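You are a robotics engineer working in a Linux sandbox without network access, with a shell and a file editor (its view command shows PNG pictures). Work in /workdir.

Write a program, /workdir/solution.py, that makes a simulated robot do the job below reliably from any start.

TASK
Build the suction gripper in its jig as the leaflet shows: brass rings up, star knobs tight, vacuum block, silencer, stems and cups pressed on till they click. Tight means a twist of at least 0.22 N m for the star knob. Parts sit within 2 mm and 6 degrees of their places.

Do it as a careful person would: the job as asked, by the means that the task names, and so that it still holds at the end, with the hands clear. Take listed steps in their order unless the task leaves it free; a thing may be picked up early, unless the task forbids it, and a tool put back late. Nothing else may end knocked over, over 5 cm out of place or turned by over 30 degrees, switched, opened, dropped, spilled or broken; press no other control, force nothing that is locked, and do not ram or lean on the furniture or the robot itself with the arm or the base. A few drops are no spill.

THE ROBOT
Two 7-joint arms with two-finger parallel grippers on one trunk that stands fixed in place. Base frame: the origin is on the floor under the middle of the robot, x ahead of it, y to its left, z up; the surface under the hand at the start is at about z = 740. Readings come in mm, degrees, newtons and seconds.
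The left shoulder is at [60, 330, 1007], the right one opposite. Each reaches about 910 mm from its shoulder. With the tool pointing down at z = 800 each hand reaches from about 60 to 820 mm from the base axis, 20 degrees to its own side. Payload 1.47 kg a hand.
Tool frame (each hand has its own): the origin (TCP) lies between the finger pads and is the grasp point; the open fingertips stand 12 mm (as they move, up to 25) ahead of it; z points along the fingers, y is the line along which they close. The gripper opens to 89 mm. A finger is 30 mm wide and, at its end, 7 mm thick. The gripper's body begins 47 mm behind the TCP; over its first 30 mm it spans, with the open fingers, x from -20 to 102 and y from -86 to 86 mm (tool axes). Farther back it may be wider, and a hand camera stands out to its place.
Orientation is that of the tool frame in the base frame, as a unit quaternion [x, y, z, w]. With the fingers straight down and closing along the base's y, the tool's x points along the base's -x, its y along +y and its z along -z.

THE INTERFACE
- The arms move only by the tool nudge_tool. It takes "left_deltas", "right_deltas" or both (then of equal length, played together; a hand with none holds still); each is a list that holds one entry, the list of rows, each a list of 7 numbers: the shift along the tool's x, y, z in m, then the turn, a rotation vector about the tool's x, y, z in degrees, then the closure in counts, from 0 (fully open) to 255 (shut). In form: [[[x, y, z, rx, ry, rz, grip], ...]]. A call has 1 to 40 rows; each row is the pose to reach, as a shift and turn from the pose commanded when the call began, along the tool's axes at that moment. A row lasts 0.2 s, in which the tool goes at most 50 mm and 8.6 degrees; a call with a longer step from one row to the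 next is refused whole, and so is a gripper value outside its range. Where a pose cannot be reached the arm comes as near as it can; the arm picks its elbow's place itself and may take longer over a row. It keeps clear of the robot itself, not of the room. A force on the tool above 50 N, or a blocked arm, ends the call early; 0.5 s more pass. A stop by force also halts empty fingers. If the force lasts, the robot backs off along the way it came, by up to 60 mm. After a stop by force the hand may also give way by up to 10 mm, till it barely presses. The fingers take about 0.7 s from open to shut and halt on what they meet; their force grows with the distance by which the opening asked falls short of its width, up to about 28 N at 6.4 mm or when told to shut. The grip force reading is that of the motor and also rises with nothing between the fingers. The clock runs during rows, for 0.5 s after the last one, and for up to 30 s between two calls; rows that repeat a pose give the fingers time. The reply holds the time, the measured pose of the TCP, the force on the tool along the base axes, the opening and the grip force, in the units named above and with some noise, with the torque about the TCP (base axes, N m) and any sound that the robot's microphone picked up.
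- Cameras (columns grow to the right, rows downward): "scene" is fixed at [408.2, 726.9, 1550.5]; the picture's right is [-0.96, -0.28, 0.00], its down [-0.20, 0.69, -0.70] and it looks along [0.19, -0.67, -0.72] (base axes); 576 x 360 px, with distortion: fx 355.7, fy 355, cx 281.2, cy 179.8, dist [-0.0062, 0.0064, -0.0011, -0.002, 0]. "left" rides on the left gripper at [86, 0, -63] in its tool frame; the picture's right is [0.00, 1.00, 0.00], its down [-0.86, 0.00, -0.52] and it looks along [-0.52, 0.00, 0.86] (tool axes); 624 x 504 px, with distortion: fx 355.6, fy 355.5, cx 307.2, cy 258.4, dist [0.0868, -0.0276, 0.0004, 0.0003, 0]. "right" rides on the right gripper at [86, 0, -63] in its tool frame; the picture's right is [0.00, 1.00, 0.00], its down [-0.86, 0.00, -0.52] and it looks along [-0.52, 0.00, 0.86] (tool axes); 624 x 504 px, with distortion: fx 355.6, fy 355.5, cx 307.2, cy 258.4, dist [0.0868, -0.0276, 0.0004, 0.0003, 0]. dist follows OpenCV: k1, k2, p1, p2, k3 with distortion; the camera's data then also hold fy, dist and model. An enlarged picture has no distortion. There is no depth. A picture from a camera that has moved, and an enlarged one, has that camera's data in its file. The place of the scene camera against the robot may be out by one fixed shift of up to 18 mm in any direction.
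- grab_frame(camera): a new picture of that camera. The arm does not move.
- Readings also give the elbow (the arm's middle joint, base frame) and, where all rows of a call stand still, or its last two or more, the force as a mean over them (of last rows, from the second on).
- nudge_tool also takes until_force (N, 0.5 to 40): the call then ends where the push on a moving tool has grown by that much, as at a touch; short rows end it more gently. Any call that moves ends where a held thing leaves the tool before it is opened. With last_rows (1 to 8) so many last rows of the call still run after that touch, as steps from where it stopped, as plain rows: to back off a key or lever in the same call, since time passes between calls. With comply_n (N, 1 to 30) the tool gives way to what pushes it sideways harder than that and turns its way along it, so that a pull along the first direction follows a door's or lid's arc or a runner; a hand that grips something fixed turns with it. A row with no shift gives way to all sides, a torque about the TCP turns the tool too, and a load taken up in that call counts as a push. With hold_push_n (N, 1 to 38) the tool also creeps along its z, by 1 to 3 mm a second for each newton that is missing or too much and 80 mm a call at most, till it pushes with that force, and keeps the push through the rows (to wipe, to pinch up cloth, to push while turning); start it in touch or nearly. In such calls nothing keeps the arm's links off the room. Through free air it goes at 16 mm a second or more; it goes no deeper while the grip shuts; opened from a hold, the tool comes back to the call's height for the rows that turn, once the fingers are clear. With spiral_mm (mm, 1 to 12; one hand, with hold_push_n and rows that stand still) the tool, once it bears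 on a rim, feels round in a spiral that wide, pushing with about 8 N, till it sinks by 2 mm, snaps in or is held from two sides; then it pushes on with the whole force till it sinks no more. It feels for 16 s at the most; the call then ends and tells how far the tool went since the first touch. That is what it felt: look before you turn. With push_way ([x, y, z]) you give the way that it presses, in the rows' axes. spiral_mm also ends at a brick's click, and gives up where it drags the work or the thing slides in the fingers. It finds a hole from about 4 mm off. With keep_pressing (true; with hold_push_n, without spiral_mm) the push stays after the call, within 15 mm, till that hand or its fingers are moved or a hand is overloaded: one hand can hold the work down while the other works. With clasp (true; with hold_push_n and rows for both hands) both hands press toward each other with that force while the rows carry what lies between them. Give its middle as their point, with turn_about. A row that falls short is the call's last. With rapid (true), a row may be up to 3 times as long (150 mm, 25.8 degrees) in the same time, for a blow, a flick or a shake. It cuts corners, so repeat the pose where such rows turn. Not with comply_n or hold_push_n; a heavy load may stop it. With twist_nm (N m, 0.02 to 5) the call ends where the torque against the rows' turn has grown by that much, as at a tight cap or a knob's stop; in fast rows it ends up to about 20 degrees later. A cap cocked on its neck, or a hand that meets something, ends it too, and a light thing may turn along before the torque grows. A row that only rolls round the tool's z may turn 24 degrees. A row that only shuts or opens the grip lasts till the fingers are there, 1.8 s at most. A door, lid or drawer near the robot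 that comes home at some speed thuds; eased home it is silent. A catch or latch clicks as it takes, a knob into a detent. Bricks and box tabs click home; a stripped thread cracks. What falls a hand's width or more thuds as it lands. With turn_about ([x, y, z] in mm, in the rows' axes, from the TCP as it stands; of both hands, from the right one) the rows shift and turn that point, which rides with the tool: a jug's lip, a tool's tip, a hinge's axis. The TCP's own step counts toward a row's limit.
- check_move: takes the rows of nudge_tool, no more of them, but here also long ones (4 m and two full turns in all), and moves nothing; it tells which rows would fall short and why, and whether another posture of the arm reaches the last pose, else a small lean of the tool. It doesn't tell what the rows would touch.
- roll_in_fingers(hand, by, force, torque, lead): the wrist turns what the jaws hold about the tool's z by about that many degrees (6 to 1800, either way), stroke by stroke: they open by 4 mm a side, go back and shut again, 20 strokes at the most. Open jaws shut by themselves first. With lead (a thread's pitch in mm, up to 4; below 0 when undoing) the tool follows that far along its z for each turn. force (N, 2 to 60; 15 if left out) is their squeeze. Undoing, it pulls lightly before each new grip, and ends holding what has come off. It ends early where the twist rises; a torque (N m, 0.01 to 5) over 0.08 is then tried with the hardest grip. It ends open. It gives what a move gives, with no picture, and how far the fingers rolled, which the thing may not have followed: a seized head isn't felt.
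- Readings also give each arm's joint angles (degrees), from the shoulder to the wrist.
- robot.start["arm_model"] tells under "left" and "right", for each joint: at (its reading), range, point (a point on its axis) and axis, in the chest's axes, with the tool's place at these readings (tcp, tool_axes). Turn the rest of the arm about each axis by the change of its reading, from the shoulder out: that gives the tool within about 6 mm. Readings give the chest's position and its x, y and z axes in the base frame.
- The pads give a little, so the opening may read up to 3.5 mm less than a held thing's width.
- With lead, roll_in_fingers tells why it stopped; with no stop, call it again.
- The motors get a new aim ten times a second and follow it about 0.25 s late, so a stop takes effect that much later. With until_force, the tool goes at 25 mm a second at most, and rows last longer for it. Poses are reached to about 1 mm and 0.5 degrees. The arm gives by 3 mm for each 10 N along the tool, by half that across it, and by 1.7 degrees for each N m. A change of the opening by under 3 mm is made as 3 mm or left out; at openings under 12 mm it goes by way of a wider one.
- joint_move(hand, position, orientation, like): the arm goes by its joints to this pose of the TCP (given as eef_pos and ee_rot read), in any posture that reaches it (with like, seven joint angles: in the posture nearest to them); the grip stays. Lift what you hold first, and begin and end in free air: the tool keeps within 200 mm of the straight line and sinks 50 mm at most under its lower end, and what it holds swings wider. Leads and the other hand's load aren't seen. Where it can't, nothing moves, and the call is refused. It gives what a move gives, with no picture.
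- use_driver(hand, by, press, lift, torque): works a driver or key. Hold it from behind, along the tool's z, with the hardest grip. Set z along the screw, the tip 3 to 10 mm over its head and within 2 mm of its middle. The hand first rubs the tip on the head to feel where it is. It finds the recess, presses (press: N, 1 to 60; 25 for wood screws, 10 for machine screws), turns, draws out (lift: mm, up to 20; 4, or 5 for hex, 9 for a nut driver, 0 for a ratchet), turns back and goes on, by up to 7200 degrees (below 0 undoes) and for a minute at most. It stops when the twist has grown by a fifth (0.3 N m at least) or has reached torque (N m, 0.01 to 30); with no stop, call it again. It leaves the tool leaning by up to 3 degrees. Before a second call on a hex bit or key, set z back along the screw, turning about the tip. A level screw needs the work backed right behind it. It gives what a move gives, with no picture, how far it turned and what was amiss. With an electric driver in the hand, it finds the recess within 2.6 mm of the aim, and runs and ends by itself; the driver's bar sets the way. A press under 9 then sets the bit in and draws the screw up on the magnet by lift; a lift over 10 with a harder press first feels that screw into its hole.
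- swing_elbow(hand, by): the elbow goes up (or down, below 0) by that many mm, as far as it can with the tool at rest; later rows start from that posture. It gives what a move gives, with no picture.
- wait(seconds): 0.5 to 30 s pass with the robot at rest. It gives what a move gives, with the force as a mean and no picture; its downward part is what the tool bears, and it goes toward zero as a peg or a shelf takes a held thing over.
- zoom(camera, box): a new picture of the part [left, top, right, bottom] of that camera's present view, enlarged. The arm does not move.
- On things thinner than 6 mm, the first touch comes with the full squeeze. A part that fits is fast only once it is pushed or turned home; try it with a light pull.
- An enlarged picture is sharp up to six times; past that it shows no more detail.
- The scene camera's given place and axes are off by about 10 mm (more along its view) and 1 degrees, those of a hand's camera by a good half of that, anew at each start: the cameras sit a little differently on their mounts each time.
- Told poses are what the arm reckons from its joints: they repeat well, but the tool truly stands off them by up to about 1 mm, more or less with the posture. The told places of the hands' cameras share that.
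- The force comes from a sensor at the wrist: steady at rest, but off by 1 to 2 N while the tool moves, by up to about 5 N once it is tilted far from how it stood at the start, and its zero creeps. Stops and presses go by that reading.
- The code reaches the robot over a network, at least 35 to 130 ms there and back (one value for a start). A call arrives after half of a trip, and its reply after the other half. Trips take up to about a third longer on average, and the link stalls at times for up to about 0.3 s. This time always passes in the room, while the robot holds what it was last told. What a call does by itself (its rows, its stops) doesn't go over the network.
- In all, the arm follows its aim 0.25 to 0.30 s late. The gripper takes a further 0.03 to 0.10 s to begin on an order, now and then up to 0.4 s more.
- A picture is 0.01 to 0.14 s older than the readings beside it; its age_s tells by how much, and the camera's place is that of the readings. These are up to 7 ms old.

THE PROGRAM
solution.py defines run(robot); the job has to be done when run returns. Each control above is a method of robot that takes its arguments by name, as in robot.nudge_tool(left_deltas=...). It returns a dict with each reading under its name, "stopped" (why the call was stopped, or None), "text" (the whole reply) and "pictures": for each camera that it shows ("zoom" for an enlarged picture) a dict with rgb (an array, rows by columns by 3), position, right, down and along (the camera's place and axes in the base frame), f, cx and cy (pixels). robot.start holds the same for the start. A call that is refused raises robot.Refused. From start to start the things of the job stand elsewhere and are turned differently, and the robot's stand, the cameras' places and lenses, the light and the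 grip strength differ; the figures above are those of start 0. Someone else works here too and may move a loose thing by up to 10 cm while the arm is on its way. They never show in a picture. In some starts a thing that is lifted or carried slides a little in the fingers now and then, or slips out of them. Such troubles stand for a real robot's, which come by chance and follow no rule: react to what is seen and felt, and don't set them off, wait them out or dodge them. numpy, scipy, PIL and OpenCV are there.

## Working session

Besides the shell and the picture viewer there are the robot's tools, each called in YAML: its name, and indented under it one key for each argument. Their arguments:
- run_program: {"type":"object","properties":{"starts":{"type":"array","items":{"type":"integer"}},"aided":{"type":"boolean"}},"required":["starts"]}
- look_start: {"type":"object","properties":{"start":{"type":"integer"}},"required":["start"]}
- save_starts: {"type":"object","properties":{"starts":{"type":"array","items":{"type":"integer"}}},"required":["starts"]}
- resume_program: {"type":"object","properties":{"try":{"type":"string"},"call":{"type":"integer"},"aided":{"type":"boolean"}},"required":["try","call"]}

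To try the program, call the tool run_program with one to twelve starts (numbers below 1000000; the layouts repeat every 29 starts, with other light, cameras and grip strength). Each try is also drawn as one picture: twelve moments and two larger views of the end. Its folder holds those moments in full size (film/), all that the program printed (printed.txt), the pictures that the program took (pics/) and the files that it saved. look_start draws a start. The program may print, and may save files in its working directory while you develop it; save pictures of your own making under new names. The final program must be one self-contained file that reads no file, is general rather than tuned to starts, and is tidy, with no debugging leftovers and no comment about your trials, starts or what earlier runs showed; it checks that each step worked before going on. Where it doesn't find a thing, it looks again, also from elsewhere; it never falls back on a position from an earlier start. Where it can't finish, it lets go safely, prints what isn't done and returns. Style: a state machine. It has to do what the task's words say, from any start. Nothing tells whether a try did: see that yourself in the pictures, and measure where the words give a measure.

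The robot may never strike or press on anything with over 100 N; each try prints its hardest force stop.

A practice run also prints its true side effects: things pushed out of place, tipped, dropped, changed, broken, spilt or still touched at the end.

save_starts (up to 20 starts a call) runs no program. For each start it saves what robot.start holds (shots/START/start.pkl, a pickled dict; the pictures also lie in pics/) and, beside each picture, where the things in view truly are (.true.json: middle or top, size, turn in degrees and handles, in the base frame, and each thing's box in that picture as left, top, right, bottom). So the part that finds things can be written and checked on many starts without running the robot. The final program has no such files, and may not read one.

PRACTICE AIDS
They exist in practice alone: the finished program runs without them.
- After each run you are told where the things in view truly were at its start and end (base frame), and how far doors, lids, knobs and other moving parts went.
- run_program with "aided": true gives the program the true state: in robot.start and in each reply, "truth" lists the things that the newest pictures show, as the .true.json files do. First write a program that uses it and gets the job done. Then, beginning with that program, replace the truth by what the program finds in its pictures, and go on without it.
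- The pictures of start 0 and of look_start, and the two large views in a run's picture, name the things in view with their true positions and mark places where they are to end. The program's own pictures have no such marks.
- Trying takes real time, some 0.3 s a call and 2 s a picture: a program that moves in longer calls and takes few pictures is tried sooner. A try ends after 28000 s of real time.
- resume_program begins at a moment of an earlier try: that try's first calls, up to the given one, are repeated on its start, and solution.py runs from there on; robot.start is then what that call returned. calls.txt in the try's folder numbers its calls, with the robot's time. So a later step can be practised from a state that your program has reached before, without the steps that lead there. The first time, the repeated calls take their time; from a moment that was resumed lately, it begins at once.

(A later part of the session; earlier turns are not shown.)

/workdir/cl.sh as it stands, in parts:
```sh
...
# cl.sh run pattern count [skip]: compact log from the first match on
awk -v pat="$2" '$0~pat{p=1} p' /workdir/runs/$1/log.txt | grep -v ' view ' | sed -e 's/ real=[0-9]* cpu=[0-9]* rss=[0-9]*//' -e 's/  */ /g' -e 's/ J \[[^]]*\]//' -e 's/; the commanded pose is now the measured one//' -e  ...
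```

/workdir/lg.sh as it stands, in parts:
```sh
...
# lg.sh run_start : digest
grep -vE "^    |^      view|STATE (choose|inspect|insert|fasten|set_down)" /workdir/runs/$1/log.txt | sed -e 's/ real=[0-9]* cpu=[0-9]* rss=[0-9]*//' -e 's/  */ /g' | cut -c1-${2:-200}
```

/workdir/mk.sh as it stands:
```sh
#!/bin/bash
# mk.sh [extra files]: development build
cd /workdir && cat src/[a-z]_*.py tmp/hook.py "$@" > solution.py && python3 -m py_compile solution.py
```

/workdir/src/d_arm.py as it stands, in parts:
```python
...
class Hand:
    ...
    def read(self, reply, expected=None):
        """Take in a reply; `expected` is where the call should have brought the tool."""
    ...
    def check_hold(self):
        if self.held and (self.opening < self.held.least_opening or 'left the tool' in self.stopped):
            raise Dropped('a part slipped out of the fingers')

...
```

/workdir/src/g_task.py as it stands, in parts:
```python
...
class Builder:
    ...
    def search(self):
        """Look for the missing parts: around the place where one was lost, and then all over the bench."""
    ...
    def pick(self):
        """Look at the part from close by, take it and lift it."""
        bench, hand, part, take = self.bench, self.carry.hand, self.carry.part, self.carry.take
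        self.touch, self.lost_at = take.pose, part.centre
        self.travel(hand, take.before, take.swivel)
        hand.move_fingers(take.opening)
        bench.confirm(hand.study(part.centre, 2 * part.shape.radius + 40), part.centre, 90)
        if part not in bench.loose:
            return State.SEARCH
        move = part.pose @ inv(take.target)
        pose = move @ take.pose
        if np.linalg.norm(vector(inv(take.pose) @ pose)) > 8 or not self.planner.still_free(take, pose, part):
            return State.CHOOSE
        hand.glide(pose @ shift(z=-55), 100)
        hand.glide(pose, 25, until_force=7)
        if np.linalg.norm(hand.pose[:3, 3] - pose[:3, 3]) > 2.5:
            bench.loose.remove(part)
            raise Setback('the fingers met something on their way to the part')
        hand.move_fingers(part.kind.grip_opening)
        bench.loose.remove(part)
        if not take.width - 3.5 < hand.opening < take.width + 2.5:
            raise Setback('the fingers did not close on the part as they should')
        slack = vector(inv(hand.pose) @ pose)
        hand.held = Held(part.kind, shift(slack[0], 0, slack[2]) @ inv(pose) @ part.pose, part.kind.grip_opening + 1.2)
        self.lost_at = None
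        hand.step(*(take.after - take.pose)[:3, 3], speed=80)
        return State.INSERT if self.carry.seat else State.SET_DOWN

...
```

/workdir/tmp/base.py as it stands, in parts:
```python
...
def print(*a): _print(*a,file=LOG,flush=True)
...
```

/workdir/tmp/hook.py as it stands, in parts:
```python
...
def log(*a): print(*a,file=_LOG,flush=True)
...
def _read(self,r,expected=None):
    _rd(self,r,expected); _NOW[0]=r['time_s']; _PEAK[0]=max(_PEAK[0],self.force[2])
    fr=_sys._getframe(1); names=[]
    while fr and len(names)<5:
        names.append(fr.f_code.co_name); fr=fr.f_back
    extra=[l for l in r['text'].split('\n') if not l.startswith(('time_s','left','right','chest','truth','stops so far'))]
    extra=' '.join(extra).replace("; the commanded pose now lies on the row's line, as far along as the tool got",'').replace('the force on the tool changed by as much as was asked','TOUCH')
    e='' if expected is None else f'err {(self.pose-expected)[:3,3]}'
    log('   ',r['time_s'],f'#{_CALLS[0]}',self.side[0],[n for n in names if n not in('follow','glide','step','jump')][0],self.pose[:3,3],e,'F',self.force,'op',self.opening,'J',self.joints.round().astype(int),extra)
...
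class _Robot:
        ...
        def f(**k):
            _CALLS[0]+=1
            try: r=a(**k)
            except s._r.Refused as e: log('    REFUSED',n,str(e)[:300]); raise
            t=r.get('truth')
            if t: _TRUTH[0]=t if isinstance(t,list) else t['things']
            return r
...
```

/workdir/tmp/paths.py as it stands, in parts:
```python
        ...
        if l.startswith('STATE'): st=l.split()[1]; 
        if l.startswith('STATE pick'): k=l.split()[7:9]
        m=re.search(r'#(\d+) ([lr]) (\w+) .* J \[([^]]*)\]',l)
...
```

```bash
cd /workdir && ls runs/023_* | head; cat > dg.sh <<'E'
#!/bin/bash
# dg.sh runprefix : one-screen digest of each start
for d in /workdir/runs/$1*; do python3 - $d <<'P'
import sys,re
L=open(sys.argv[1]+'/log.txt').read().split('\n'); ev=[]; sink=[]; bear=[]; last=''; k=''; n=0
for l in L:
    if l.startswith('STATE'): last=l; c=re.search(r'call (\d+)',l).group(1)
    if l.startswith('STATE pick'):
        k=re.search(r'(\w+) [lr] at',l).group(1)
        if 'SPOT' in l: ev.append(f'T:{k}@{c}')
        if 'least -1.5' in l: ev.append(f'tight:{k}@{c}')
    if l.startswith('SETBACK'): ev.append(f'[{k}@{c} {l[8:].split(chr(39))[1][:40] if chr(39) in l else l[:60]}]'.replace('a part slipped out of the fingers','DROP').replace('the fingers did not close on the part as','EMPTY'))
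    if l.startswith(('CRASH','CAPPED')): ev.append(l[:200])
    if 'GONE' in l: ev.append(f'gone@{c}')
    if l.startswith('STATE search'):
        n+=1
        if n>1: ev.append(f'S@{c}')
    if l.startswith('  FOUND {') and not l.startswith('  FOUND {}'): ev.append(re.search(r'\{.*\}',l).group(0).replace("'",''))
    if l.startswith('  SINK'): sink.append(re.search(r'h (\S+)',l).group(1)+' ' if 'True' in l else 'X')
    if l.startswith('  BEAR'): bear.append(('s' if 'limit 8' in l else '')+l.split()[4]+('' if 'True' in l else '!'))
    if 'thud' in l or 'crack' in l: ev.append('heard:'+('thud' if 'thud' in l else 'crack'))
    if 'force on the tool' in l and '50' in l.split('force on the tool')[1][:30]: ev.append(f'FORCE@{c}')
print(sys.argv[1].split('/')[-1],last[6:64]); print('   ev',' '.join(ev)[:900]); print('   h',''.join(sink),'| N',' '.join(bear))
P
done
E
cat > f.sh <<'E'
#!/bin/bash
# f.sh run from to [pattern]: log lines between two calls
awk -v a="$2" -v b="$3" '{for(i=1;i<=NF;i++) if($i~/^#[0-9]+$/) n=substr($i,2)+0} /^STATE/{n=$5+0} n>=a&&n<=b' /workdir/runs/$1/log.txt | grep -E "${4:-.}" | sed -e 's/ real=[0-9]* cpu=[0-9]* rss=[0-9]*//' -e 's/  */ /g' -e 's/ J \[[^]]*\]//' -e 's/; the commanded pose is now the measured one//' -e 's/ stopped in row [0-9]* ([a-z]* hand)//' | cut -c1-${W:-190}
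E
chmod +x *.sh; ./mk.sh; rm -rf runs/00[3-9]_* runs/01[0-5]_* runs/017_* runs/018_* runs/019_start7; du -sh runs; grep -n "z=-55\|PROBES =" src/g_task.py; free -m | head -2
```

```text
runs/023_start10:

runs/023_start11:

runs/023_start12:

runs/023_start14:

runs/023_start15:

1.1G	runs
6:PROBES = [[(0, 0, 0), *ring] for ring in ([], circle(0, 0, 0, 1.4, 1.4)[0], circle(0, 0, 0, 2.7, 1.4)[0])]
209:        hand.glide(pose @ shift(z=-55), 100)
               total        used        free      shared  buff/cache   available
Mem:            3984         283        3785          13          80        3701
```

run_program:
  starts: [6,8,9,11,12,16,17]
  aided: true

```text
start 6: the program ran to its end; ended at 1306 s after 681 calls; force stops 0; side effects: none; picture: runs/024_start6/film.png
truly, at the start (base frame, mm): main beam middle [373.0, 161.0, 769.0], turned 91.0 degrees; cross arm middle [537.0, 413.0, 746.0], turned -62.0 degrees; cross arm middle [551.0, 269.0, 746.0], turned -129.0 degrees; cup stem middle [492.0, -141.0, 749.0], turned 137.0 degrees; suction cup middle [452.0, 22.0, 751.0], turned -174.0 degrees; cup stem middle [659.0, 44.0, 749.0], turned 104.0 degrees; suction cup middle [477.0, -267.0, 751.0], turned 45.0 degrees; star knob middle [470.0, 111.0, 751.0], turned 152.0 degrees; cup stem middle [669.0, -152.0, 749.0], turned -162.0 degrees; suction cup middle [463.0, -45.0, 751.0], turned 14.0 degrees; cup stem middle [399.0, -296.0, 749.0], turned -129.0 degrees; suction cup middle [683.0, -395.0, 751.0], turned -73.0 degrees; star knob middle [663.0, 157.0, 751.0], turned 121.0 degrees; vacuum block middle [679.0, -488.0, 752.0], turned 27.0 degrees; silencer middle [668.0, -74.0, 748.0], turned 30.0 degrees; gripper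 leaflet middle [816.0, -137.0, 873.0], turned -90.0 degrees
truly, at the end (base frame, mm): main beam middle [570.0, -50.0, 783.0], turned 90.0 degrees; cross arm middle [570.0, 35.0, 796.0], turned 90.0 degrees; cross arm middle [569.0, -135.0, 796.0], turned 90.0 degrees; cup stem middle [639.0, -135.0, 815.0], turned -116.0 degrees; suction cup middle [640.0, 35.0, 842.0], turned -172.0 degrees; cup stem middle [640.0, 35.0, 815.0], turned 136.0 degrees; suction cup middle [499.0, -135.0, 842.0], turned 44.0 degrees; star knob middle [570.0, -135.0, 813.0], turned 116.0 degrees; cup stem middle [499.0, -135.0, 815.0], turned -109.0 degrees; suction cup middle [639.0, -135.0, 842.0], turned 15.0 degrees; cup stem middle [500.0, 36.0, 815.0], turned 145.0 degrees; suction cup middle [500.0, 36.0, 842.0], turned -76.0 degrees; star knob middle [570.0, 35.0, 813.0], turned 71.0 degrees; vacuum block middle [570.0, -50.0, 802.0], turned 90.0 degrees; silencer middle [570.0, -50.0, 823.0], turned 163.0 degrees
The suction gripper is built.

start 8: the program ran to its end; ended at 1271 s after 640 calls; force stops 0; side effects: none; picture: runs/024_start8/film.png
truly, at the start (base frame, mm): main beam middle [391.0, 352.0, 769.0], turned -81.0 degrees; cross arm middle [397.0, -41.0, 746.0], turned 123.0 degrees; cross arm middle [719.0, 45.0, 746.0], turned 11.0 degrees; cup stem middle [736.0, -109.0, 749.0], turned -102.0 degrees; suction cup middle [708.0, -239.0, 751.0], turned -42.0 degrees; cup stem middle [495.0, -251.0, 749.0], turned 164.0 degrees; suction cup middle [373.0, -165.0, 751.0], turned -35.0 degrees; star knob middle [439.0, 112.0, 751.0], turned 36.0 degrees; cup stem middle [476.0, -363.0, 749.0], turned -84.0 degrees; suction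 cup middle [469.0, -464.0, 751.0], turned 144.0 degrees; cup stem middle [541.0, -257.0, 749.0], turned 167.0 degrees; suction cup middle [474.0, -191.0, 751.0], turned 65.0 degrees; star knob middle [739.0, 424.0, 751.0], turned 53.0 degrees; vacuum block middle [567.0, -453.0, 752.0], turned -121.0 degrees; silencer middle [652.0, -178.0, 748.0], turned -115.0 degrees
truly, at the end (base frame, mm): main beam middle [570.0, -50.0, 783.0], turned -90.0 degrees; cross arm middle [570.0, -135.0, 796.0], turned 90.0 degrees; cross arm middle [570.0, 35.0, 796.0], turned 90.0 degrees; cup stem middle [500.0, 36.0, 815.0], turned 120.0 degrees; suction cup middle [640.0, -135.0, 842.0], turned -42.0 degrees; cup stem middle [640.0, -135.0, 815.0], turned -116.0 degrees; suction cup middle [500.0, -135.0, 842.0], turned -34.0 degrees; star knob middle [570.0, -135.0, 813.0], turned 14.0 degrees; cup stem middle [500.0, -135.0, 815.0], turned 130.0 degrees; suction cup middle [500.0, 36.0, 842.0], turned 145.0 degrees; cup stem middle [640.0, 35.0, 815.0], turned -63.0 degrees; suction cup middle [640.0, 35.0, 842.0], turned 58.0 degrees; star knob middle [570.0, 35.0, 813.0], turned 11.0 degrees; vacuum block middle [570.0, -50.0, 802.0], turned 90.0 degrees; silencer middle [570.0, -50.0, 823.0], turned 173.0 degrees
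The suction gripper is built.

start 9: the program ran to its end; ended at 1939 s after 896 calls; force stops 0; side effects: none; picture: runs/024_start9/film.png
truly, at the start (base frame, mm): main beam middle [367.0, 202.0, 769.0], turned -79.0 degrees; cross arm middle [662.0, 49.0, 746.0], turned 163.0 degrees; cross arm middle [473.0, 331.0, 746.0], turned -176.0 degrees; cup stem middle [329.0, -311.0, 749.0], turned 58.0 degrees; suction cup middle [336.0, -102.0, 751.0], turned -78.0 degrees; cup stem middle [592.0, 56.0, 749.0], turned -172.0 degrees; suction cup middle [410.0, -133.0, 751.0], turned 5.0 degrees; star knob middle [683.0, 331.0, 751.0], turned 17.0 degrees; cup stem middle [369.0, -380.0, 749.0], turned -141.0 degrees; suction cup middle [409.0, -65.0, 751.0], turned 55.0 degrees; cup stem middle [530.0, -394.0, 749.0], turned -89.0 degrees; suction cup middle [711.0, -322.0, 751.0], turned -106.0 degrees; star knob middle [598.0, 286.0, 751.0], turned -23.0 degrees; vacuum block middle [392.0, -213.0, 752.0], turned 87.0 degrees; silencer middle [539.0, -243.0, 748.0], turned 140.0 degrees
truly, at the end (base frame, mm): main beam middle [520.0, 0.0, 783.0], turned -90.0 degrees; cross arm middle [521.0, -85.0, 796.0], turned -90.0 degrees; cross arm middle [521.0, 85.0, 796.0], turned -90.0 degrees; cup stem middle [591.0, 86.0, 815.0], turned 75.0 degrees; suction cup middle [336.0, -102.0, 751.0], turned -78.0 degrees; cup stem middle [592.0, 56.0, 749.0], turned -172.0 degrees; suction cup middle [410.0, -133.0, 751.0], turned 5.0 degrees; star knob middle [520.0, 85.0, 813.0], turned -49.0 degrees; cup stem middle [591.0, -84.0, 815.0], turned -90.0 degrees; suction cup middle [409.0, -65.0, 751.0], turned 55.0 degrees; star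 knob middle [520.0, -85.0, 813.0], turned -49.0 degrees; vacuum block middle [520.0, 0.0, 802.0], turned 90.0 degrees; silencer middle [520.0, 0.0, 823.0], turned 176.0 degrees
Not done: cup stem, suction cup, suction cup, suction cup, suction cup

start 11: the program ran to its end; ended at 1003 s after 505 calls; force stops 0; side effects: none; picture: runs/024_start11/film.png
truly, at the start (base frame, mm): main beam middle [474.0, 215.0, 769.0], turned 14.0 degrees; cross arm middle [649.0, 233.0, 746.0], turned 175.0 degrees; cross arm middle [494.0, 465.0, 746.0], turned 88.0 degrees; cup stem middle [429.0, -386.0, 749.0], turned -153.0 degrees; suction cup middle [523.0, -432.0, 751.0], turned 80.0 degrees; cup stem middle [638.0, -61.0, 749.0], turned -100.0 degrees; suction cup middle [532.0, -494.0, 751.0], turned -14.0 degrees; star knob middle [559.0, 342.0, 751.0], turned -75.0 degrees; cup stem middle [507.0, -203.0, 749.0], turned -134.0 degrees; suction cup middle [420.0, -245.0, 751.0], turned -135.0 degrees; cup stem middle [443.0, -98.0, 749.0], turned 157.0 degrees; suction cup middle [487.0, -321.0, 751.0], turned 135.0 degrees; star knob middle [290.0, 70.0, 751.0], turned 51.0 degrees; vacuum block middle [388.0, 23.0, 752.0], turned 171.0 degrees; silencer middle [663.0, -390.0, 748.0], turned 42.0 degrees; gripper leaflet middle [808.0, 19.0, 873.0], turned -84.0 degrees
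truly, at the end (base frame, mm): main beam middle [520.0, -50.0, 783.0], turned 90.0 degrees; cross arm middle [520.0, 35.0, 796.0], turned -89.0 degrees; cross arm middle [520.0, -135.0, 796.0], turned -89.0 degrees; cup stem middle [429.0, -386.0, 749.0], turned -153.0 degrees; suction cup middle [523.0, -432.0, 751.0], turned 80.0 degrees; cup stem middle [691.0, 38.0, 749.0], turned -35.0 degrees; suction cup middle [532.0, -494.0, 751.0], turned -14.0 degrees; star knob middle [520.0, 35.0, 813.0], turned -108.0 degrees; cup stem middle [590.0, -134.0, 815.0], turned -89.0 degrees; suction cup middle [420.0, -245.0, 751.0], turned -135.0 degrees; cup stem middle [443.0, -98.0, 749.0], turned 157.0 degrees; suction cup middle [487.0, -321.0, 751.0], turned 135.0 degrees; star knob middle [520.0, -135.0, 813.0], turned 11.0 degrees; vacuum block middle [520.0, -50.0, 802.0], turned -90.0 degrees; silencer middle [520.0, -50.0, 823.0], turned -179.0 degrees
Not done: cup stem, cup stem, cup stem, suction cup, suction cup, suction cup, suction cup

start 12: the program ran to its end; ended at 1112 s after 567 calls; force stops 0; side effects: none; picture: runs/024_start12/film.png
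truly, at the start (base frame, mm): main beam middle [517.0, 360.0, 769.0], turned -173.0 degrees; cross arm middle [513.0, 280.0, 746.0], turned 99.0 degrees; cross arm middle [807.0, 352.0, 746.0], turned 159.0 degrees; cup stem middle [545.0, -78.0, 749.0], turned 142.0 degrees; suction cup middle [486.0, -13.0, 751.0], turned 42.0 degrees; cup stem middle [539.0, -213.0, 749.0], turned 133.0 degrees; suction cup middle [503.0, 59.0, 751.0], turned 72.0 degrees; star knob middle [692.0, 379.0, 751.0], turned -111.0 degrees; cup stem middle [612.0, -276.0, 749.0], turned -107.0 degrees; suction cup middle [614.0, -105.0, 751.0], turned 49.0 degrees; cup stem middle [516.0, -351.0, 749.0], turned -124.0 degrees; suction cup middle [406.0, 84.0, 751.0], turned -128.0 degrees; star knob middle [530.0, 439.0, 751.0], turned -101.0 degrees; vacuum block middle [485.0, 135.0, 752.0], turned 136.0 degrees; silencer middle [420.0, -111.0, 748.0], turned 65.0 degrees
truly, at the end (base frame, mm): main beam middle [620.0, 100.0, 783.0], turned 89.0 degrees; cross arm middle [619.0, 15.0, 796.0], turned -90.0 degrees; cross arm middle [621.0, 185.0, 796.0], turned 90.0 degrees; cup stem middle [691.0, 185.0, 815.0], turned 78.0 degrees; suction cup middle [486.0, -13.0, 751.0], turned 42.0 degrees; cup stem middle [689.0, 15.0, 815.0], turned -102.0 degrees; star knob middle [619.0, 15.0, 813.0], turned -169.0 degrees; cup stem middle [549.0, 16.0, 815.0], turned 123.0 degrees; suction cup middle [689.0, 15.0, 843.0], turned 52.0 degrees; cup stem middle [551.0, 186.0, 815.0], turned 175.0 degrees; star knob middle [621.0, 185.0, 813.0], turned -169.0 degrees; vacuum block middle [620.0, 100.0, 802.0], turned -91.0 degrees; silencer middle [620.0, 100.0, 823.0], turned -166.0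 degrees
Not done: suction cup, suction cup, suction cup, suction cup

start 16: the program ran to its end; ended at 1316 s after 645 calls; force stops 1, the hardest at 62 N; side effects: none; picture: runs/024_start16/film.png
truly, at the start (base frame, mm): main beam middle [403.0, 225.0, 769.0], turned -89.0 degrees; cross arm middle [495.0, 272.0, 746.0], turned 12.0 degrees; cross arm middle [330.0, 112.0, 746.0], turned -177.0 degrees; cup stem middle [325.0, -335.0, 749.0], turned 163.0 degrees; suction cup middle [410.0, -53.0, 751.0], turned 130.0 degrees; cup stem middle [577.0, -261.0, 749.0], turned 45.0 degrees; suction cup middle [372.0, -211.0, 751.0], turned 14.0 degrees; star knob middle [513.0, 101.0, 751.0], turned 35.0 degrees; cup stem middle [459.0, -291.0, 749.0], turned -150.0 degrees; suction cup middle [318.0, -409.0, 751.0], turned 97.0 degrees; cup stem middle [605.0, -116.0, 749.0], turned 97.0 degrees; suction cup middle [313.0, -265.0, 751.0], turned -166.0 degrees; star knob middle [575.0, 198.0, 751.0], turned 17.0 degrees; vacuum block middle [417.0, 54.0, 752.0], turned -78.0 degrees; silencer middle [438.0, -364.0, 748.0], turned 157.0 degrees; gripper leaflet middle [769.0, -201.0, 873.0], turned -78.0 degrees
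truly, at the end (base frame, mm): main beam middle [520.0, -100.0, 783.0], turned -90.0 degrees; cross arm middle [519.0, -15.0, 796.0], turned 90.0 degrees; cross arm middle [521.0, -185.0, 796.0], turned 90.0 degrees; cup stem middle [451.0, -184.0, 815.0], turned -101.0 degrees; suction cup middle [589.0, -15.0, 842.0], turned 126.0 degrees; cup stem middle [449.0, -15.0, 815.0], turned -147.0 degrees; suction cup middle [591.0, -185.0, 842.0], turned 14.0 degrees; star knob middle [521.0, -185.0, 813.0], turned 10.0 degrees; cup stem middle [591.0, -185.0, 815.0], turned -79.0 degrees; suction cup middle [449.0, -15.0, 842.0], turned 97.0 degrees; cup stem middle [589.0, -15.0, 815.0], turned 110.0 degrees; suction cup middle [451.0, -184.0, 842.0], turned -167.0 degrees; star knob middle [520.0, -15.0, 813.0], turned -49.0 degrees; vacuum block middle [520.0, -100.0, 802.0], turned 91.0 degrees; silencer middle [520.0, -100.0, 823.0], turned 165.0 degrees
The suction gripper is built.

start 17: the program ran to its end; ended at 1232 s after 611 calls; force stops 0; side effects: none; picture: runs/024_start17/film.png
truly, at the start (base frame, mm): main beam middle [309.0, 269.0, 769.0], turned -102.0 degrees; cross arm middle [497.0, 151.0, 746.0], turned -95.0 degrees; cross arm middle [442.0, 348.0, 746.0], turned 27.0 degrees; cup stem middle [594.0, -105.0, 749.0], turned 175.0 degrees; suction cup middle [375.0, -145.0, 751.0], turned -43.0 degrees; cup stem middle [595.0, 20.0, 749.0], turned 14.0 degrees; suction cup middle [627.0, -209.0, 751.0], turned -64.0 degrees; star knob middle [637.0, 213.0, 751.0], turned -2.0 degrees; cup stem middle [398.0, -295.0, 749.0], turned 58.0 degrees; suction cup middle [407.0, -236.0, 751.0], turned 106.0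 degrees; cup stem middle [584.0, -28.0, 749.0], turned 93.0 degrees; suction cup middle [568.0, -245.0, 751.0], turned 170.0 degrees; star knob middle [619.0, 396.0, 751.0], turned 169.0 degrees; vacuum block middle [277.0, -220.0, 752.0], turned -68.0 degrees; silencer middle [469.0, -208.0, 748.0], turned 39.0 degrees
truly, at the end (base frame, mm): main beam middle [470.0, -50.0, 783.0], turned -90.0 degrees; cross arm middle [470.0, -135.0, 796.0], turned -90.0 degrees; cross arm middle [470.0, 35.0, 796.0], turned 90.0 degrees; cup stem middle [540.0, 35.0, 815.0], turned 60.0 degrees; suction cup middle [400.0, 34.0, 842.0], turned -45.0 degrees; cup stem middle [400.0, 34.0, 815.0], turned -86.0 degrees; suction cup middle [540.0, -135.0, 842.0], turned -64.0 degrees; star knob middle [471.0, -135.0, 813.0], turned -49.0 degrees; cup stem middle [400.0, -135.0, 815.0], turned 120.0 degrees; suction cup middle [400.0, -135.0, 842.0], turned 105.0 degrees; cup stem middle [540.0, -135.0, 815.0], turned -80.0 degrees; suction cup middle [540.0, 35.0, 842.0], turned 170.0 degrees; star knob middle [470.0, 35.0, 813.0], turned 136.0 degrees; vacuum block middle [470.0, -50.0, 802.0], turned -90.0 degrees; silencer middle [470.0, -50.0, 823.0], turned -165.0 degrees
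The suction gripper is built.
```

```bash
cd /workdir && ls && cat dg.sh f.sh && ./dg.sh 024
```

```text
__pycache__
cl.sh
dg.sh
f.sh
lg.sh
log.txt
mk.sh
old
pics
runs
shots
solution.py
src
start0
tmp
#!/bin/bash
# dg.sh runprefix : one-screen digest of each start
for d in /workdir/runs/$1*; do python3 - $d <<'P'
import sys,re
L=open(sys.argv[1]+'/log.txt').read().split('\n'); ev=[]; sink=[]; bear=[]; last=''; k=''; n=0
for l in L:
    if l.startswith('STATE'): last=l; c=re.search(r'call (\d+)',l).group(1)
    if l.startswith('STATE pick'):
        k=re.search(r'(\w+) [lr] at',l).group(1)
        if 'SPOT' in l: ev.append(f'T:{k}@{c}')
        if 'least -1.5' in l: ev.append(f'tight:{k}@{c}')
    if l.startswith('SETBACK'): ev.append(f'[{k}@{c} {l[8:].split(chr(39))[1][:40] if chr(39) in l else l[:60]}]'.replace('a part slipped out of the fingers','DROP').replace('the fingers did not close on the part as','EMPTY'))
    if l.startswith(('CRASH','CAPPED')): ev.append(l[:200])
    if 'GONE' in l: ev.append(f'gone@{c}')
    if l.startswith('STATE search'):
        n+=1
        if n>1: ev.append(f'S@{c}')
    if l.startswith('  FOUND {') and not l.startswith('  FOUND {}'): ev.append(re.search(r'\{.*\}',l).group(0).replace("'",''))
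    if l.startswith('  SINK'): sink.append(re.search(r'h (\S+)',l).group(1)+' ' if 'True' in l else 'X')
    if l.startswith('  BEAR'): bear.append(('s' if 'limit 8' in l else '')+l.split()[4]+('' if 'True' in l else '!'))
    if 'thud' in l or 'crack' in l: ev.append('heard:'+('thud' if 'thud' in l else 'crack'))
    if 'force on the tool' in l and '50' in l.split('force on the tool')[1][:30]: ev.append(f'FORCE@{c}')
print(sys.argv[1].split('/')[-1],last[6:64]); print('   ev',' '.join(ev)[:900]); print('   h',''.join(sink),'| N',' '.join(bear))
P
done
#!/bin/bash
# f.sh run from to [pattern]: log lines between two calls
awk -v a="$2" -v b="$3" '{for(i=1;i<=NF;i++) if($i~/^#[0-9]+$/) n=substr($i,2)+0} /^STATE/{n=$5+0} n>=a&&n<=b' /workdir/runs/$1/log.txt | grep -E "${4:-.}" | sed -e 's/ real=[0-9]* cpu=[0-9]* rss=[0-9]*//' -e 's/  */ /g' -e 's/ J \[[^]]*\]//' -e 's/; the commanded pose is now the measured one//' -e 's/ stopped in row [0-9]* ([a-z]* hand)//' | cut -c1-${W:-190}
024_start11 finish t=994.1 call 501 real=1568 cpu=108 rss=393 
   ev [stem@392 DROP] S@403 [stem@416 the part does not go into its seat]
   h -0.1 -1.0 -0.6 -0.2 XXXXXXXXXXXXXXXXXX1.5 -0.2 0.2 0.5 -0.9 XXXXXXXXXXXXXXXXXXXXXXX | N 23 27 16
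024_start12 finish t=1107.4 call 566 real=1797 cpu=109 rss=377 
   ev 
   h 0.1 -0.9 0.6 0.3 0.8 0.3 -0.1 -1.7 -0.3 -1.0 -1.0 -0.4  | N 20 21 15 21 24 25 32! 31! 32! 33!
024_start16 finish t=1312.2 call 644 real=2020 cpu=137 rss=382 
   ev T:stem@62 [stem@378 the arm did not get through] T:stem@423 tight:stem@423
   h -0.1 0.1 -1.6 0.3 0.7 -0.2 -0.3 -1.2 -0.4 -0.5 -0.9 -0.3 0.2 -0.2 0.4  | N 32 19 17 26 13 22 25 18 24 25
024_start17 finish t=1228.1 call 610 real=1912 cpu=146 rss=385 
   ev T:stem@63 [cup@560 no free way for the arm] S@562 [cup@562 no free way for the arm] S@563
   h -0.1 -0.2 -1.4 0.0 0.1 X-0.0 -0.2 -1.8 -0.3 -0.0 -1.2 0.1 0.1 0.5 X0.4  | N 23 20 24 19 20 s0! 18 21 23 24 18
024_start6 finish t=1302.8 call 680 real=1940 cpu=143 rss=379 
   ev T:stem@81 T:stem@95 T:stem@108 [stem@108 EMPTY] S@118 T:stem@126
   h XXXX0.5 -0.0 -0.8 0.4 1.2 -0.6 X0.8 -0.6 -0.4 -1.3 -0.4 0.2 0.8 -0.1 -0.0  | N s3! 24 28 22 12 15 26 22 34 s1! 22 23
024_start8 finish t=1267.0 call 639 real=1950 cpu=124 rss=382 
   ev T:silencer@62 [arm@97 the fingers met something on their way t] S@106
   h -0.4 0.3 -0.1 0.3 0.5 0.9 X0.9 0.2 -0.4 -0.9 -0.6 0.0 -0.3 -0.3 0.3  | N 29 23 14 19 26 23 29 34 30 22
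024_start9 finish t=895.0 call 895 real=3349 cpu=1086 rss=387 
   ev S@378 S@382 S@385 S@388 S@391 S@394 S@397 S@400 S@403 S@406 S@409 S@412 S@415 S@418 S@421 S@424 S@427 S@430 S@433 S@436 S@439 S@442 S@445 S@448 S@451 S@454 S@457 S@460 S@463 S@466 S@469 S@472 S@475 S@478 S@481 S@484 S@487 S@490 S@493 S@496 S@499 S@502 S@505 S@508 S@511 S@514 S@517 S@520 S@523 S@526 S@529 S@532 S@535 S@538 S@541 S@544 S@547 S@550 S@553 S@556 S@559 S@562 S@565 S@568 S@571 S@574 S@577 S@580 S@583 S@586 S@589 S@592 S@595 S@598 S@601 S@604 S@607 S@610 S@613 S@616 S@619 S@622 S@625 S@628 S@631 S@634 S@637 S@640 S@643 S@646 S@649 S@652 S@655 S@658 S@661 S@664 S@667 S@670 S@673 S@676 S@679 S@682 S@685 S@688 S@691 S@694 S@697 S@700 S@703 S@706 S@709 S@712 S@715 S@718 S@721 S@724 S@727 S@730 S@733 S@736 S@739 S@742 S@745 S@748 S@751 S@754 S@757 S@760 S@763 S@766 S@769 S@772 S@775 S@778 S@781 S@784 S@787 S@790 S@793 S@796 S@799 S@802 S@805 S@808 S@811 S@814 S@817 S@820 S@823 S@826 
   h -0.1 -1.1 -0.9 0.0 0.0 0.1 -0.1 -1.4 -0.2 -0.4  | N 27 22 19 18 26
```

```bash
cd /workdir && wc -l src/*.py && cat src/g_task.py
```

```text
  189 src/a_geom.py
  190 src/b_models.py
  515 src/c_vision.py
  208 src/d_arm.py
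  120 src/e_bench.py
  358 src/f_plan.py
  417 src/g_task.py
 1997 total


# ------------------------------------------------------------------ the job

HOVER = 22.0
PROBES = [[(0, 0, 0), *ring] for ring in ([], circle(0, 0, 0, 1.4, 1.4)[0], circle(0, 0, 0, 2.7, 1.4)[0])]
PRESS_LIMIT = 42.0
TIGHT, THREAD_PITCH = 0.3, 1.25
MOST_SETBACKS, MOST_STATES = 40, 400


class State(Enum):
    SURVEY = auto()
    CHOOSE = auto()
    SEARCH = auto()
    PICK = auto()
    SET_DOWN = auto()
    INSERT = auto()
    INSPECT = auto()
    FASTEN = auto()
    REVIEW = auto()
    RECOVER = auto()
    FINISH = auto()


def overhead(x, y):
    """The tool pose that has the camera looking straight down on a point of the bench."""
    return pointing((x, y, TABLE + 410), -UP, -Y) @ inv(MOUNT)


def misfit(pose, place, kind):
    """How far a part is from a place: sideways and upward in mm, and its lean and its turn in degrees."""
    offset = pose[:3, 3] - place[:3, 3]
    spin = abs(wrap(heading(pose[:, 0]) - heading(place[:, 0]), 180)) if kind.keyed else 0.0
    return np.hypot(*offset[:2]), offset[2], angle_between(pose[:3, 2], place[:3, 2]), spin


class Builder:
    """The state machine; the method named after a state does its work and returns the next state."""

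    def __init__(self, robot):
        self.robot = robot
        self.hands = [Hand(robot, side) for side in ('right', 'left')]
        self.bench = Bench()
        self.planner = Planner(self.bench, self.hands)
        self.hand = self.hands[0]
        self.seat = self.carry = self.touch = self.lost_at = self.trouble = None
        self.setbacks = self.vain_searches = 0

    def run(self):
        state = State.SURVEY
        for _ in range(MOST_STATES):
            if state is State.FINISH:
                break
            try:
                state = getattr(self, state.name.lower())()
            except (Setback, self.robot.Refused) as trouble:
                self.trouble, self.setbacks = trouble, self.setbacks + 1
                state = State.RECOVER if self.setbacks < MOST_SETBACKS else State.FINISH
        self.finish()

    # -------------------------------------------------------------- getting about

    def travel(self, hand, pose, swivel=0.0):
        """Bring the hand to a pose in free air, with the other one out of its way."""
        for other in self.hands:
            if other is not hand and not other.parked:
                self.park(other)
        self.hand, hand.parked = hand, False
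        self.drive(hand, pose, swivel)

    def park(self, hand):
        self.drive(hand, overhead(380, 450 * np.sign(SHOULDER[hand.side][1])), 0.0)
        hand.parked = True

    def drive(self, hand, pose, swivel):
        goal = solve_arm(hand.side, pose, swivel)[0][0]
        if np.abs(goal - hand.joints).max() < 25 and np.linalg.norm(vector(inv(hand.aim) @ pose)) < 8:
            return
        legs, refusals = self.planner.route(hand, goal), 0
        while legs:
            if hand.jump(pose if len(legs) == 1 else arm_frames(hand.side, legs[0])[0], legs[0]):
                legs.pop(0)
            elif hand.stopped or refusals == 3:
                raise Setback('the arm did not get through')
            else:
                refusals += 1
                legs.insert(0, (hand.joints + legs[0]) / 2)

    def register(self, views, hiders=()):
        """Tie the pictures to the jig; gives the move from the bench's frame to the one that the arm now tells."""
        bench = self.bench
        drift = fit([bench.jig, *bench.built], views[:1], (1.5, 1.5, 1.5, 0.25, 0.25, 0.25), 3.0, [*hiders, *bench.loose])
        for view in views:
            view.rebase(inv(drift))
        hiders = [Thing(t.kind, inv(drift) @ t.pose) for t in hiders]
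        if bench.built:
            move = fit(bench.built, views, (1.0, 1.0, 0.001, 0.001, 0.001, 0.4), 2.5, [bench.jig, *hiders])
            for part in bench.built:
                part.pose = move @ part.pose
        return drift

    # -------------------------------------------------------------- finding things

    def find_jig(self):
        views = [hand.first_view for hand in self.hands]
        for point in ((550, 0), (550, -200), (450, 200), None):
            found = [jig for view in views for jig in search(JIG, UPRIGHT, [view], [], lambda p: p[:, 0] > 200, tries=2)]
            jig = max(found, key=lambda t: t.quality, default=None)
            if jig and jig.quality > 0.3:
                return jig
            if point:
                self.travel(self.hand, overhead(*point))
                views = [self.hand.look()]
        raise Setback('the jig is not to be seen')

    def survey(self):
        """Calibrate both cameras on the jig, and map the bench from above."""
        bench, wide, overheads = self.bench, [], []
        bench.jig, places = self.find_jig(), []
        middle = bench.jig.pose[:3, 3]
        for hand in self.hands:
            outward, side = unit((middle - SHOULDER[hand.side]) * [1, 1, 0]), np.sign(SHOULDER[hand.side][1])
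            way, views = unit(0.27 * outward - UP), []
            for roll in (-135, -45, 45, 135):
                self.travel(hand, pointing(middle - 245 * way, way, outward) @ turn(z=roll))
                views.append(hand.look())
            for y in middle[1] + side * np.array([10, 225, 435]):
                self.travel(hand, overhead(middle[0] + 10, y))
                views.append(hand.look())
                overheads += [views[-1], *(hand.zoom(views[-1], (middle[0] + x, y, TABLE), 320) for x in (-100, 130))]
            hand.camera.correction = np.eye(4)
            places.append(calibrate(hand.camera, views[:5], bench.jig))
            if places[-1].quality < 0.6:
                raise Setback('the camera could not be calibrated on the jig')
            wide += views
        bench.jig.pose = places[0].pose @ small(vector(inv(places[0].pose) @ places[1].pose) / 2)
        bench.map_out(wide)
        bench.find(overheads)
        return State.SEARCH

    def search(self):
        """Look for the missing parts: around the place where one was lost, and then all over the bench."""
        bench = self.bench
        start = bench.jig.centre if self.lost_at is None else self.lost_at
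        points = grid(np.linspace(bench.mat[0, 0] + 100, bench.mat[1, 0] + 40, 3), np.linspace(*bench.mat[:, 1] + (20, -20), 5), [TABLE])
        points = [start * [1, 1, 0] + TABLE * UP] * 2 + sorted(points, key=lambda p: np.linalg.norm(p - start))
        used = []
        for i, point in enumerate(points):
            if not any(map(bench.missing, PARTS)):
                break
            stop, hand = self.planner.viewpoint(point, 360, used if i < 2 or self.vain_searches else ())
            if stop:
                self.travel(hand, stop.pose, stop.swivel)
                views = hand.study(point, 300)
                used = [-views[0].pose[:3, 2]]
                bench.confirm(views[1:], point, 200)
                for kind in filter(bench.missing, PARTS):
                    self.follow_up(hand, views, kind)
        self.lost_at = None
        self.vain_searches += any(map(bench.missing, PARTS))
        return State.CHOOSE

    def follow_up(self, hand, views, kind):
        """Enlarge the places where the pictures may show a missing part, and take in those that do."""
        bench, checked = self.bench, []
        for suspect in bench.suspects(kind, views, 4):
            point, radius = suspect.centre, kind.shape.radius
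            if len(checked) < 4 and bench.is_new(suspect) and all(np.linalg.norm(point - p) > radius for p in checked):
                checked.append(point)
                close = hand.zoom(views[0], point, 2 * radius + 30)
                best = max([locate(suspect, [close], bench.things()), *bench.suspects(kind, [close], 1)], key=lambda t: t.quality)
                if best.quality > CERTAIN and bench.is_new(best):
                    bench.loose.append(best)

    def choose(self):
        """Take up the next step of the leaflet."""
        bench = self.bench
        self.seat = seat = next((seat for seat in bench.seats if not seat.done), None)
        if seat is None:
            return State.REVIEW
        if seat.part:
            return State.INSPECT
        if not any(part.kind is seat.kind for part in bench.loose):
            return State.SEARCH if self.vain_searches < 3 else State.FINISH
        self.carry = (seat.kind is ARM and self.planner.clearing()) or self.planner.next_carry(seat)
        if self.carry:
            return State.PICK
        self.lost_at = next(part.centre for part in bench.loose if part.kind is seat.kind)
        bench.loose = [part for part in bench.loose if part.kind is not seat.kind]
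        self.vain_searches += 1
        return State.SEARCH

    # -------------------------------------------------------------- carrying

    def pick(self):
        """Look at the part from close by, take it and lift it."""
        bench, hand, part, take = self.bench, self.carry.hand, self.carry.part, self.carry.take
        self.touch, self.lost_at = take.pose, part.centre
        self.travel(hand, take.before, take.swivel)
        hand.move_fingers(take.opening)
        bench.confirm(hand.study(part.centre, 2 * part.shape.radius + 40), part.centre, 90)
        if part not in bench.loose:
            return State.SEARCH
        move = part.pose @ inv(take.target)
        pose = move @ take.pose
        if np.linalg.norm(vector(inv(take.pose) @ pose)) > 8 or not self.planner.still_free(take, pose, part):
            return State.CHOOSE
        hand.glide(pose @ shift(z=-55), 100)
        hand.glide(pose, 25, until_force=7)
        if np.linalg.norm(hand.pose[:3, 3] - pose[:3, 3]) > 2.5:
            bench.loose.remove(part)
            raise Setback('the fingers met something on their way to the part')
        hand.move_fingers(part.kind.grip_opening)
        bench.loose.remove(part)
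        if not take.width - 3.5 < hand.opening < take.width + 2.5:
            raise Setback('the fingers did not close on the part as they should')
        slack = vector(inv(hand.pose) @ pose)
        hand.held = Held(part.kind, shift(slack[0], 0, slack[2]) @ inv(pose) @ part.pose, part.kind.grip_opening + 1.2)
        self.lost_at = None
        hand.step(*(take.after - take.pose)[:3, 3], speed=80)
        return State.INSERT if self.carry.seat else State.SET_DOWN

    def regard_held(self, hand, views):
        """Measure how the part now sits between the fingers."""
        held, tool = hand.held, views[0].tool
        squash = np.diag([1, min(1, hand.opening / CUP.pinches[0].width) if held.kind is CUP else 1, 1, 1])
        part = Thing(held.kind, tool @ squash @ held.offset)
        turns = [turn(*tool[:3, 1] * a) for a in np.arange(-8, 9) * min(4, 100 / part.shape.radius)]
        slid = sharpen(part, views[1], turns, grid(np.arange(-8, 8.1, 0.8), [0], np.arange(-8, 8.1, 2)) @ tool[:3, :3].T)
        options = []
        for start, spread, favour in ((part, (0.7, 0.3, 0.4, 0.5, 2, 0.5), 0.06), (slid, (2, 0.3, 2, 0.5, 4, 0.5), 0.0)):
            seen = Thing(held.kind, fit([start], views, spread, 1.5, axes=tool) @ start.pose)
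            options.append((judge(seen, views[1])[0] + favour, seen.pose))
        quality, pose = max(options, key=lambda option: option[0])
        if quality < 0.35:
            raise Setback('the part does not sit in the fingers as it should')
        held.offset = inv(tool) @ pose @ inv(part.pose) @ tool @ held.offset

    def tool_for(self, hand, place):
        """The tool pose nearest to the present one that has the held part at a place, or an equal one."""
        now = hand.aim @ hand.held.offset
        spin = vector(inv(place) @ now)[5]
        return place @ turn(z=180 * round(spin / 180) if hand.held.kind.keyed else spin) @ inv(hand.held.offset)

    def let_go(self, hand, opening):
        hand.held = None
        hand.move_fingers(opening)
        hand.step(z=LIFT, speed=100)

    def set_down(self):
        """Lay the held part on a free spot."""
        hand, leave = self.hand, self.carry.leave
        self.touch, kind = leave.pose, hand.held.kind
        self.travel(hand, leave.before, leave.swivel)
        hand.glide(raised(leave.pose, 15), 100)
        hand.glide(raised(leave.pose, -3), 15, until_force=3)
        part = Thing(kind, leave.target)
        self.let_go(hand, leave.opening)
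        self.bench.loose.append(part)
        return State.CHOOSE

    def line_up(self, hand, seat):
        """The tool pose that brings the held part into its seat, from a look at both."""
        bench, kind = self.bench, seat.kind
        part = Thing(kind, hand.pose @ hand.held.offset)
        mouth = bench.place_of(seat)[:3, 3] + kind.entry * UP
        views = hand.study((mouth + part.centre) / 2, 2 * min(kind.shape.radius, 60) + 45)
        self.regard_held(hand, views)
        drift = self.register(views, [Thing(kind, hand.pose @ hand.held.offset)])
        if seat.parent:
            parent, lean = seat.parent.part, 1.5 if seat.parent.kind is STEM else 0.001
            hiders = [Thing(kind, views[0].tool @ hand.held.offset), *bench.things(parent)]
            parent.pose = fit([parent], views, (0.7, 0.7, 0.001, lean, lean, 0.3), 1.5, hiders) @ parent.pose
        return self.tool_for(hand, drift @ raised(bench.place_of(seat), kind.proud))

    def insert(self):
        """Lower the held part into its seat, by eye and then by feel, and let it go."""
        hand, seat, leave = self.hand, self.seat, self.carry.leave
        self.touch, goal, depth = leave.pose, leave.pose, seat.kind.entry - seat.kind.proud
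        self.travel(hand, leave.before, leave.swivel)
        hand.clicked = False
        for probes in PROBES:
            for _ in range(3):
                hand.glide(raised(goal, depth + HOVER), 80)
                goal, before = self.line_up(hand, seat), goal
                if np.linalg.norm(vector(inv(before) @ goal)) < 4:
                    break
            if any(self.sinks_in(hand, shift(*probe) @ goal, depth) for probe in probes):
                seat.part = Thing(seat.kind, raised(self.bench.place_of(seat), seat.kind.proud))
                seat.fastened = hand.clicked or not seat.kind.proud
                self.let_go(hand, leave.opening)
                return State.INSPECT
        raise Setback('the part does not go into its seat')

    @staticmethod
    def sinks_in(hand, goal, depth):
        """Lower the held part from `depth` over the goal till it touches; one that stays out is lifted again."""
        hand.glide(raised(goal, depth + 3), 60)
        unloaded = hand.force
        hand.glide(raised(goal, -1.5), 12, until_force=4)
        if 1.7 < (hand.pose - goal)[2, 3] < depth - 3:
            hand.bear_down(unloaded, 8, (hand.pose - goal)[2, 3])
        if (hand.pose - goal)[2, 3] < min(depth / 2 + 0.2, 4):
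            return True
        hand.glide(raised(goal, depth + 3), 30)
        return False

    # -------------------------------------------------------------- fastening and checking

    def inspect(self):
        """See from above whether the part stands in its seat."""
        bench, seat = self.bench, self.seat
        part, kind = seat.part, seat.kind
        stop, hand = self.planner.from_above(apply(part.pose, kind.top * UP), kind.work_opening, part)
        if stop is None:
            raise Setback('there is no room over the part')
        self.travel(hand, stop.before, stop.swivel)
        hand.move_fingers(kind.work_opening)
        views = hand.study(part.centre, 2 * kind.shape.radius + 30)
        seat.part = None
        drift = self.register(views, [part])
        place, others = bench.place_of(seat), bench.things()
        seen = seated(part, views, others)
        if seen.quality < 0.3:
            self.lost_at = part.centre
            return State.SEARCH
        aside, above, lean, spin = misfit(seen.pose, place, kind)
        if aside > 2.5 or above > kind.proud + 4 or lean > 8 or spin > 5:
            bench.loose.append(seen)
            return State.CHOOSE
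        seat.part = seen
        self.touch = shift(*apply(drift @ seen.pose, kind.top * UP) - apply(part.pose, kind.top * UP)) @ stop.pose
        seat.done = seat.fastened and above < 2
        return State.CHOOSE if seat.done else State.FASTEN

    def fasten(self):
        """Screw a knob tight, or press a part on till it clicks."""
        hand, seat = self.hand, self.seat
        seat.tries += 1
        if seat.tries > 4:
            return State.FINISH
        seat.fastened = self.screw(hand, self.touch) if seat.kind is KNOB else self.press(hand, self.touch)
        if seat.fastened:
            seat.part.pose[2, 3] = self.bench.place_of(seat)[2, 3]
        hand.glide(raised(self.touch, 42), 100)
        return State.INSPECT

    def screw(self, hand, pose):
        hand.glide(raised(pose, 20), 100)
        if not hand.glide(pose, 25, until_force=7):
            raise Setback('the fingers met something on their way to the knob')
        for _ in range(6):
            hand.read(self.robot.roll_in_fingers(hand=hand.side, by=720, force=30, torque=TIGHT, lead=THREAD_PITCH))
            hand.aim_fingers(hand.opening)
            if 'rose to the torque' in hand.text:
                return True
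            height = max(hand.pose[2, 3], pose[2, 3] - KNOB.proud - 1)
            hand.glide(pointing((*pose[:2, 3], height), -UP, hand.pose[:3, 0]))
        return False

    def press(self, hand, pose):
        hand.glide(raised(pose, 5), 80)
        unloaded = hand.force
        hand.glide(raised(pose, -5), 10, until_force=3)
        hand.bear_down(unloaded, PRESS_LIMIT, 14, self.bench.brace_for(self.seat))
        hand.step(z=8, speed=30)
        return hand.clicked

    def review(self):
        """Look the finished gripper over; a part that no longer shows in its seat is taken up again."""
        bench = self.bench
        stop, hand = self.planner.viewpoint(bench.jig.centre + 50 * UP, 330)
        self.travel(hand, stop.pose, stop.swivel)
        views = hand.study(bench.jig.centre + 50 * UP, 240)
        self.register(views)
        for seat in bench.seats:
            quality, share = judge(seat.part, views[1], bench.things(seat.part))
            seat.done = bool(share < 0.6 or quality > 0.25 or seat.reviewed)
            seat.reviewed = True
        return State.FINISH if all(seat.done for seat in bench.seats) else State.CHOOSE

    # -------------------------------------------------------------- when something goes wrong

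    def recover(self):
        """Get the hand free and empty, and go on from what the cameras then show."""
        hand, bench = self.hand, self.bench
        if self.touch is not None and not isinstance(self.trouble, Dropped):
            self.planner.failed.append(self.touch)
        self.touch = None
        if isinstance(self.trouble, Dropped) and hand.held:
            self.lost_at, hand.held = apply(hand.pose @ hand.held.offset, hand.held.kind.shape.centre), None
        if not hand.held:
            hand.move_fingers(min(hand.opening + 12, FULL_OPENING))
        if hand.pose[2, 3] < TABLE + 180:
            hand.step(z=40, speed=60)
        if hand.held:
            self.carry = self.planner.unloading(hand)
            return State.SET_DOWN if self.carry else State.FINISH
        return State.SURVEY if bench.mat is None else State.SEARCH

    def finish(self):
        """Let go safely, draw back and tell what is left undone."""
        for hand in self.hands:
            try:
                if hand.held:
                    hand.glide(shift(z=TABLE + 25 - hand.pose[2, 3]) @ hand.aim, 25, until_force=4)
                    self.let_go(hand, FULL_OPENING)
                self.park(hand)
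            except (Setback, self.robot.Refused) as trouble:
                print(f'The {hand.side} hand could not draw back: {trouble}')
        undone = [seat.kind.name for seat in self.bench.seats if not seat.done]
        print('Not done: ' + ', '.join(undone) if undone else 'The suction gripper is built.')


def run(robot):
    Builder(robot).run()
```

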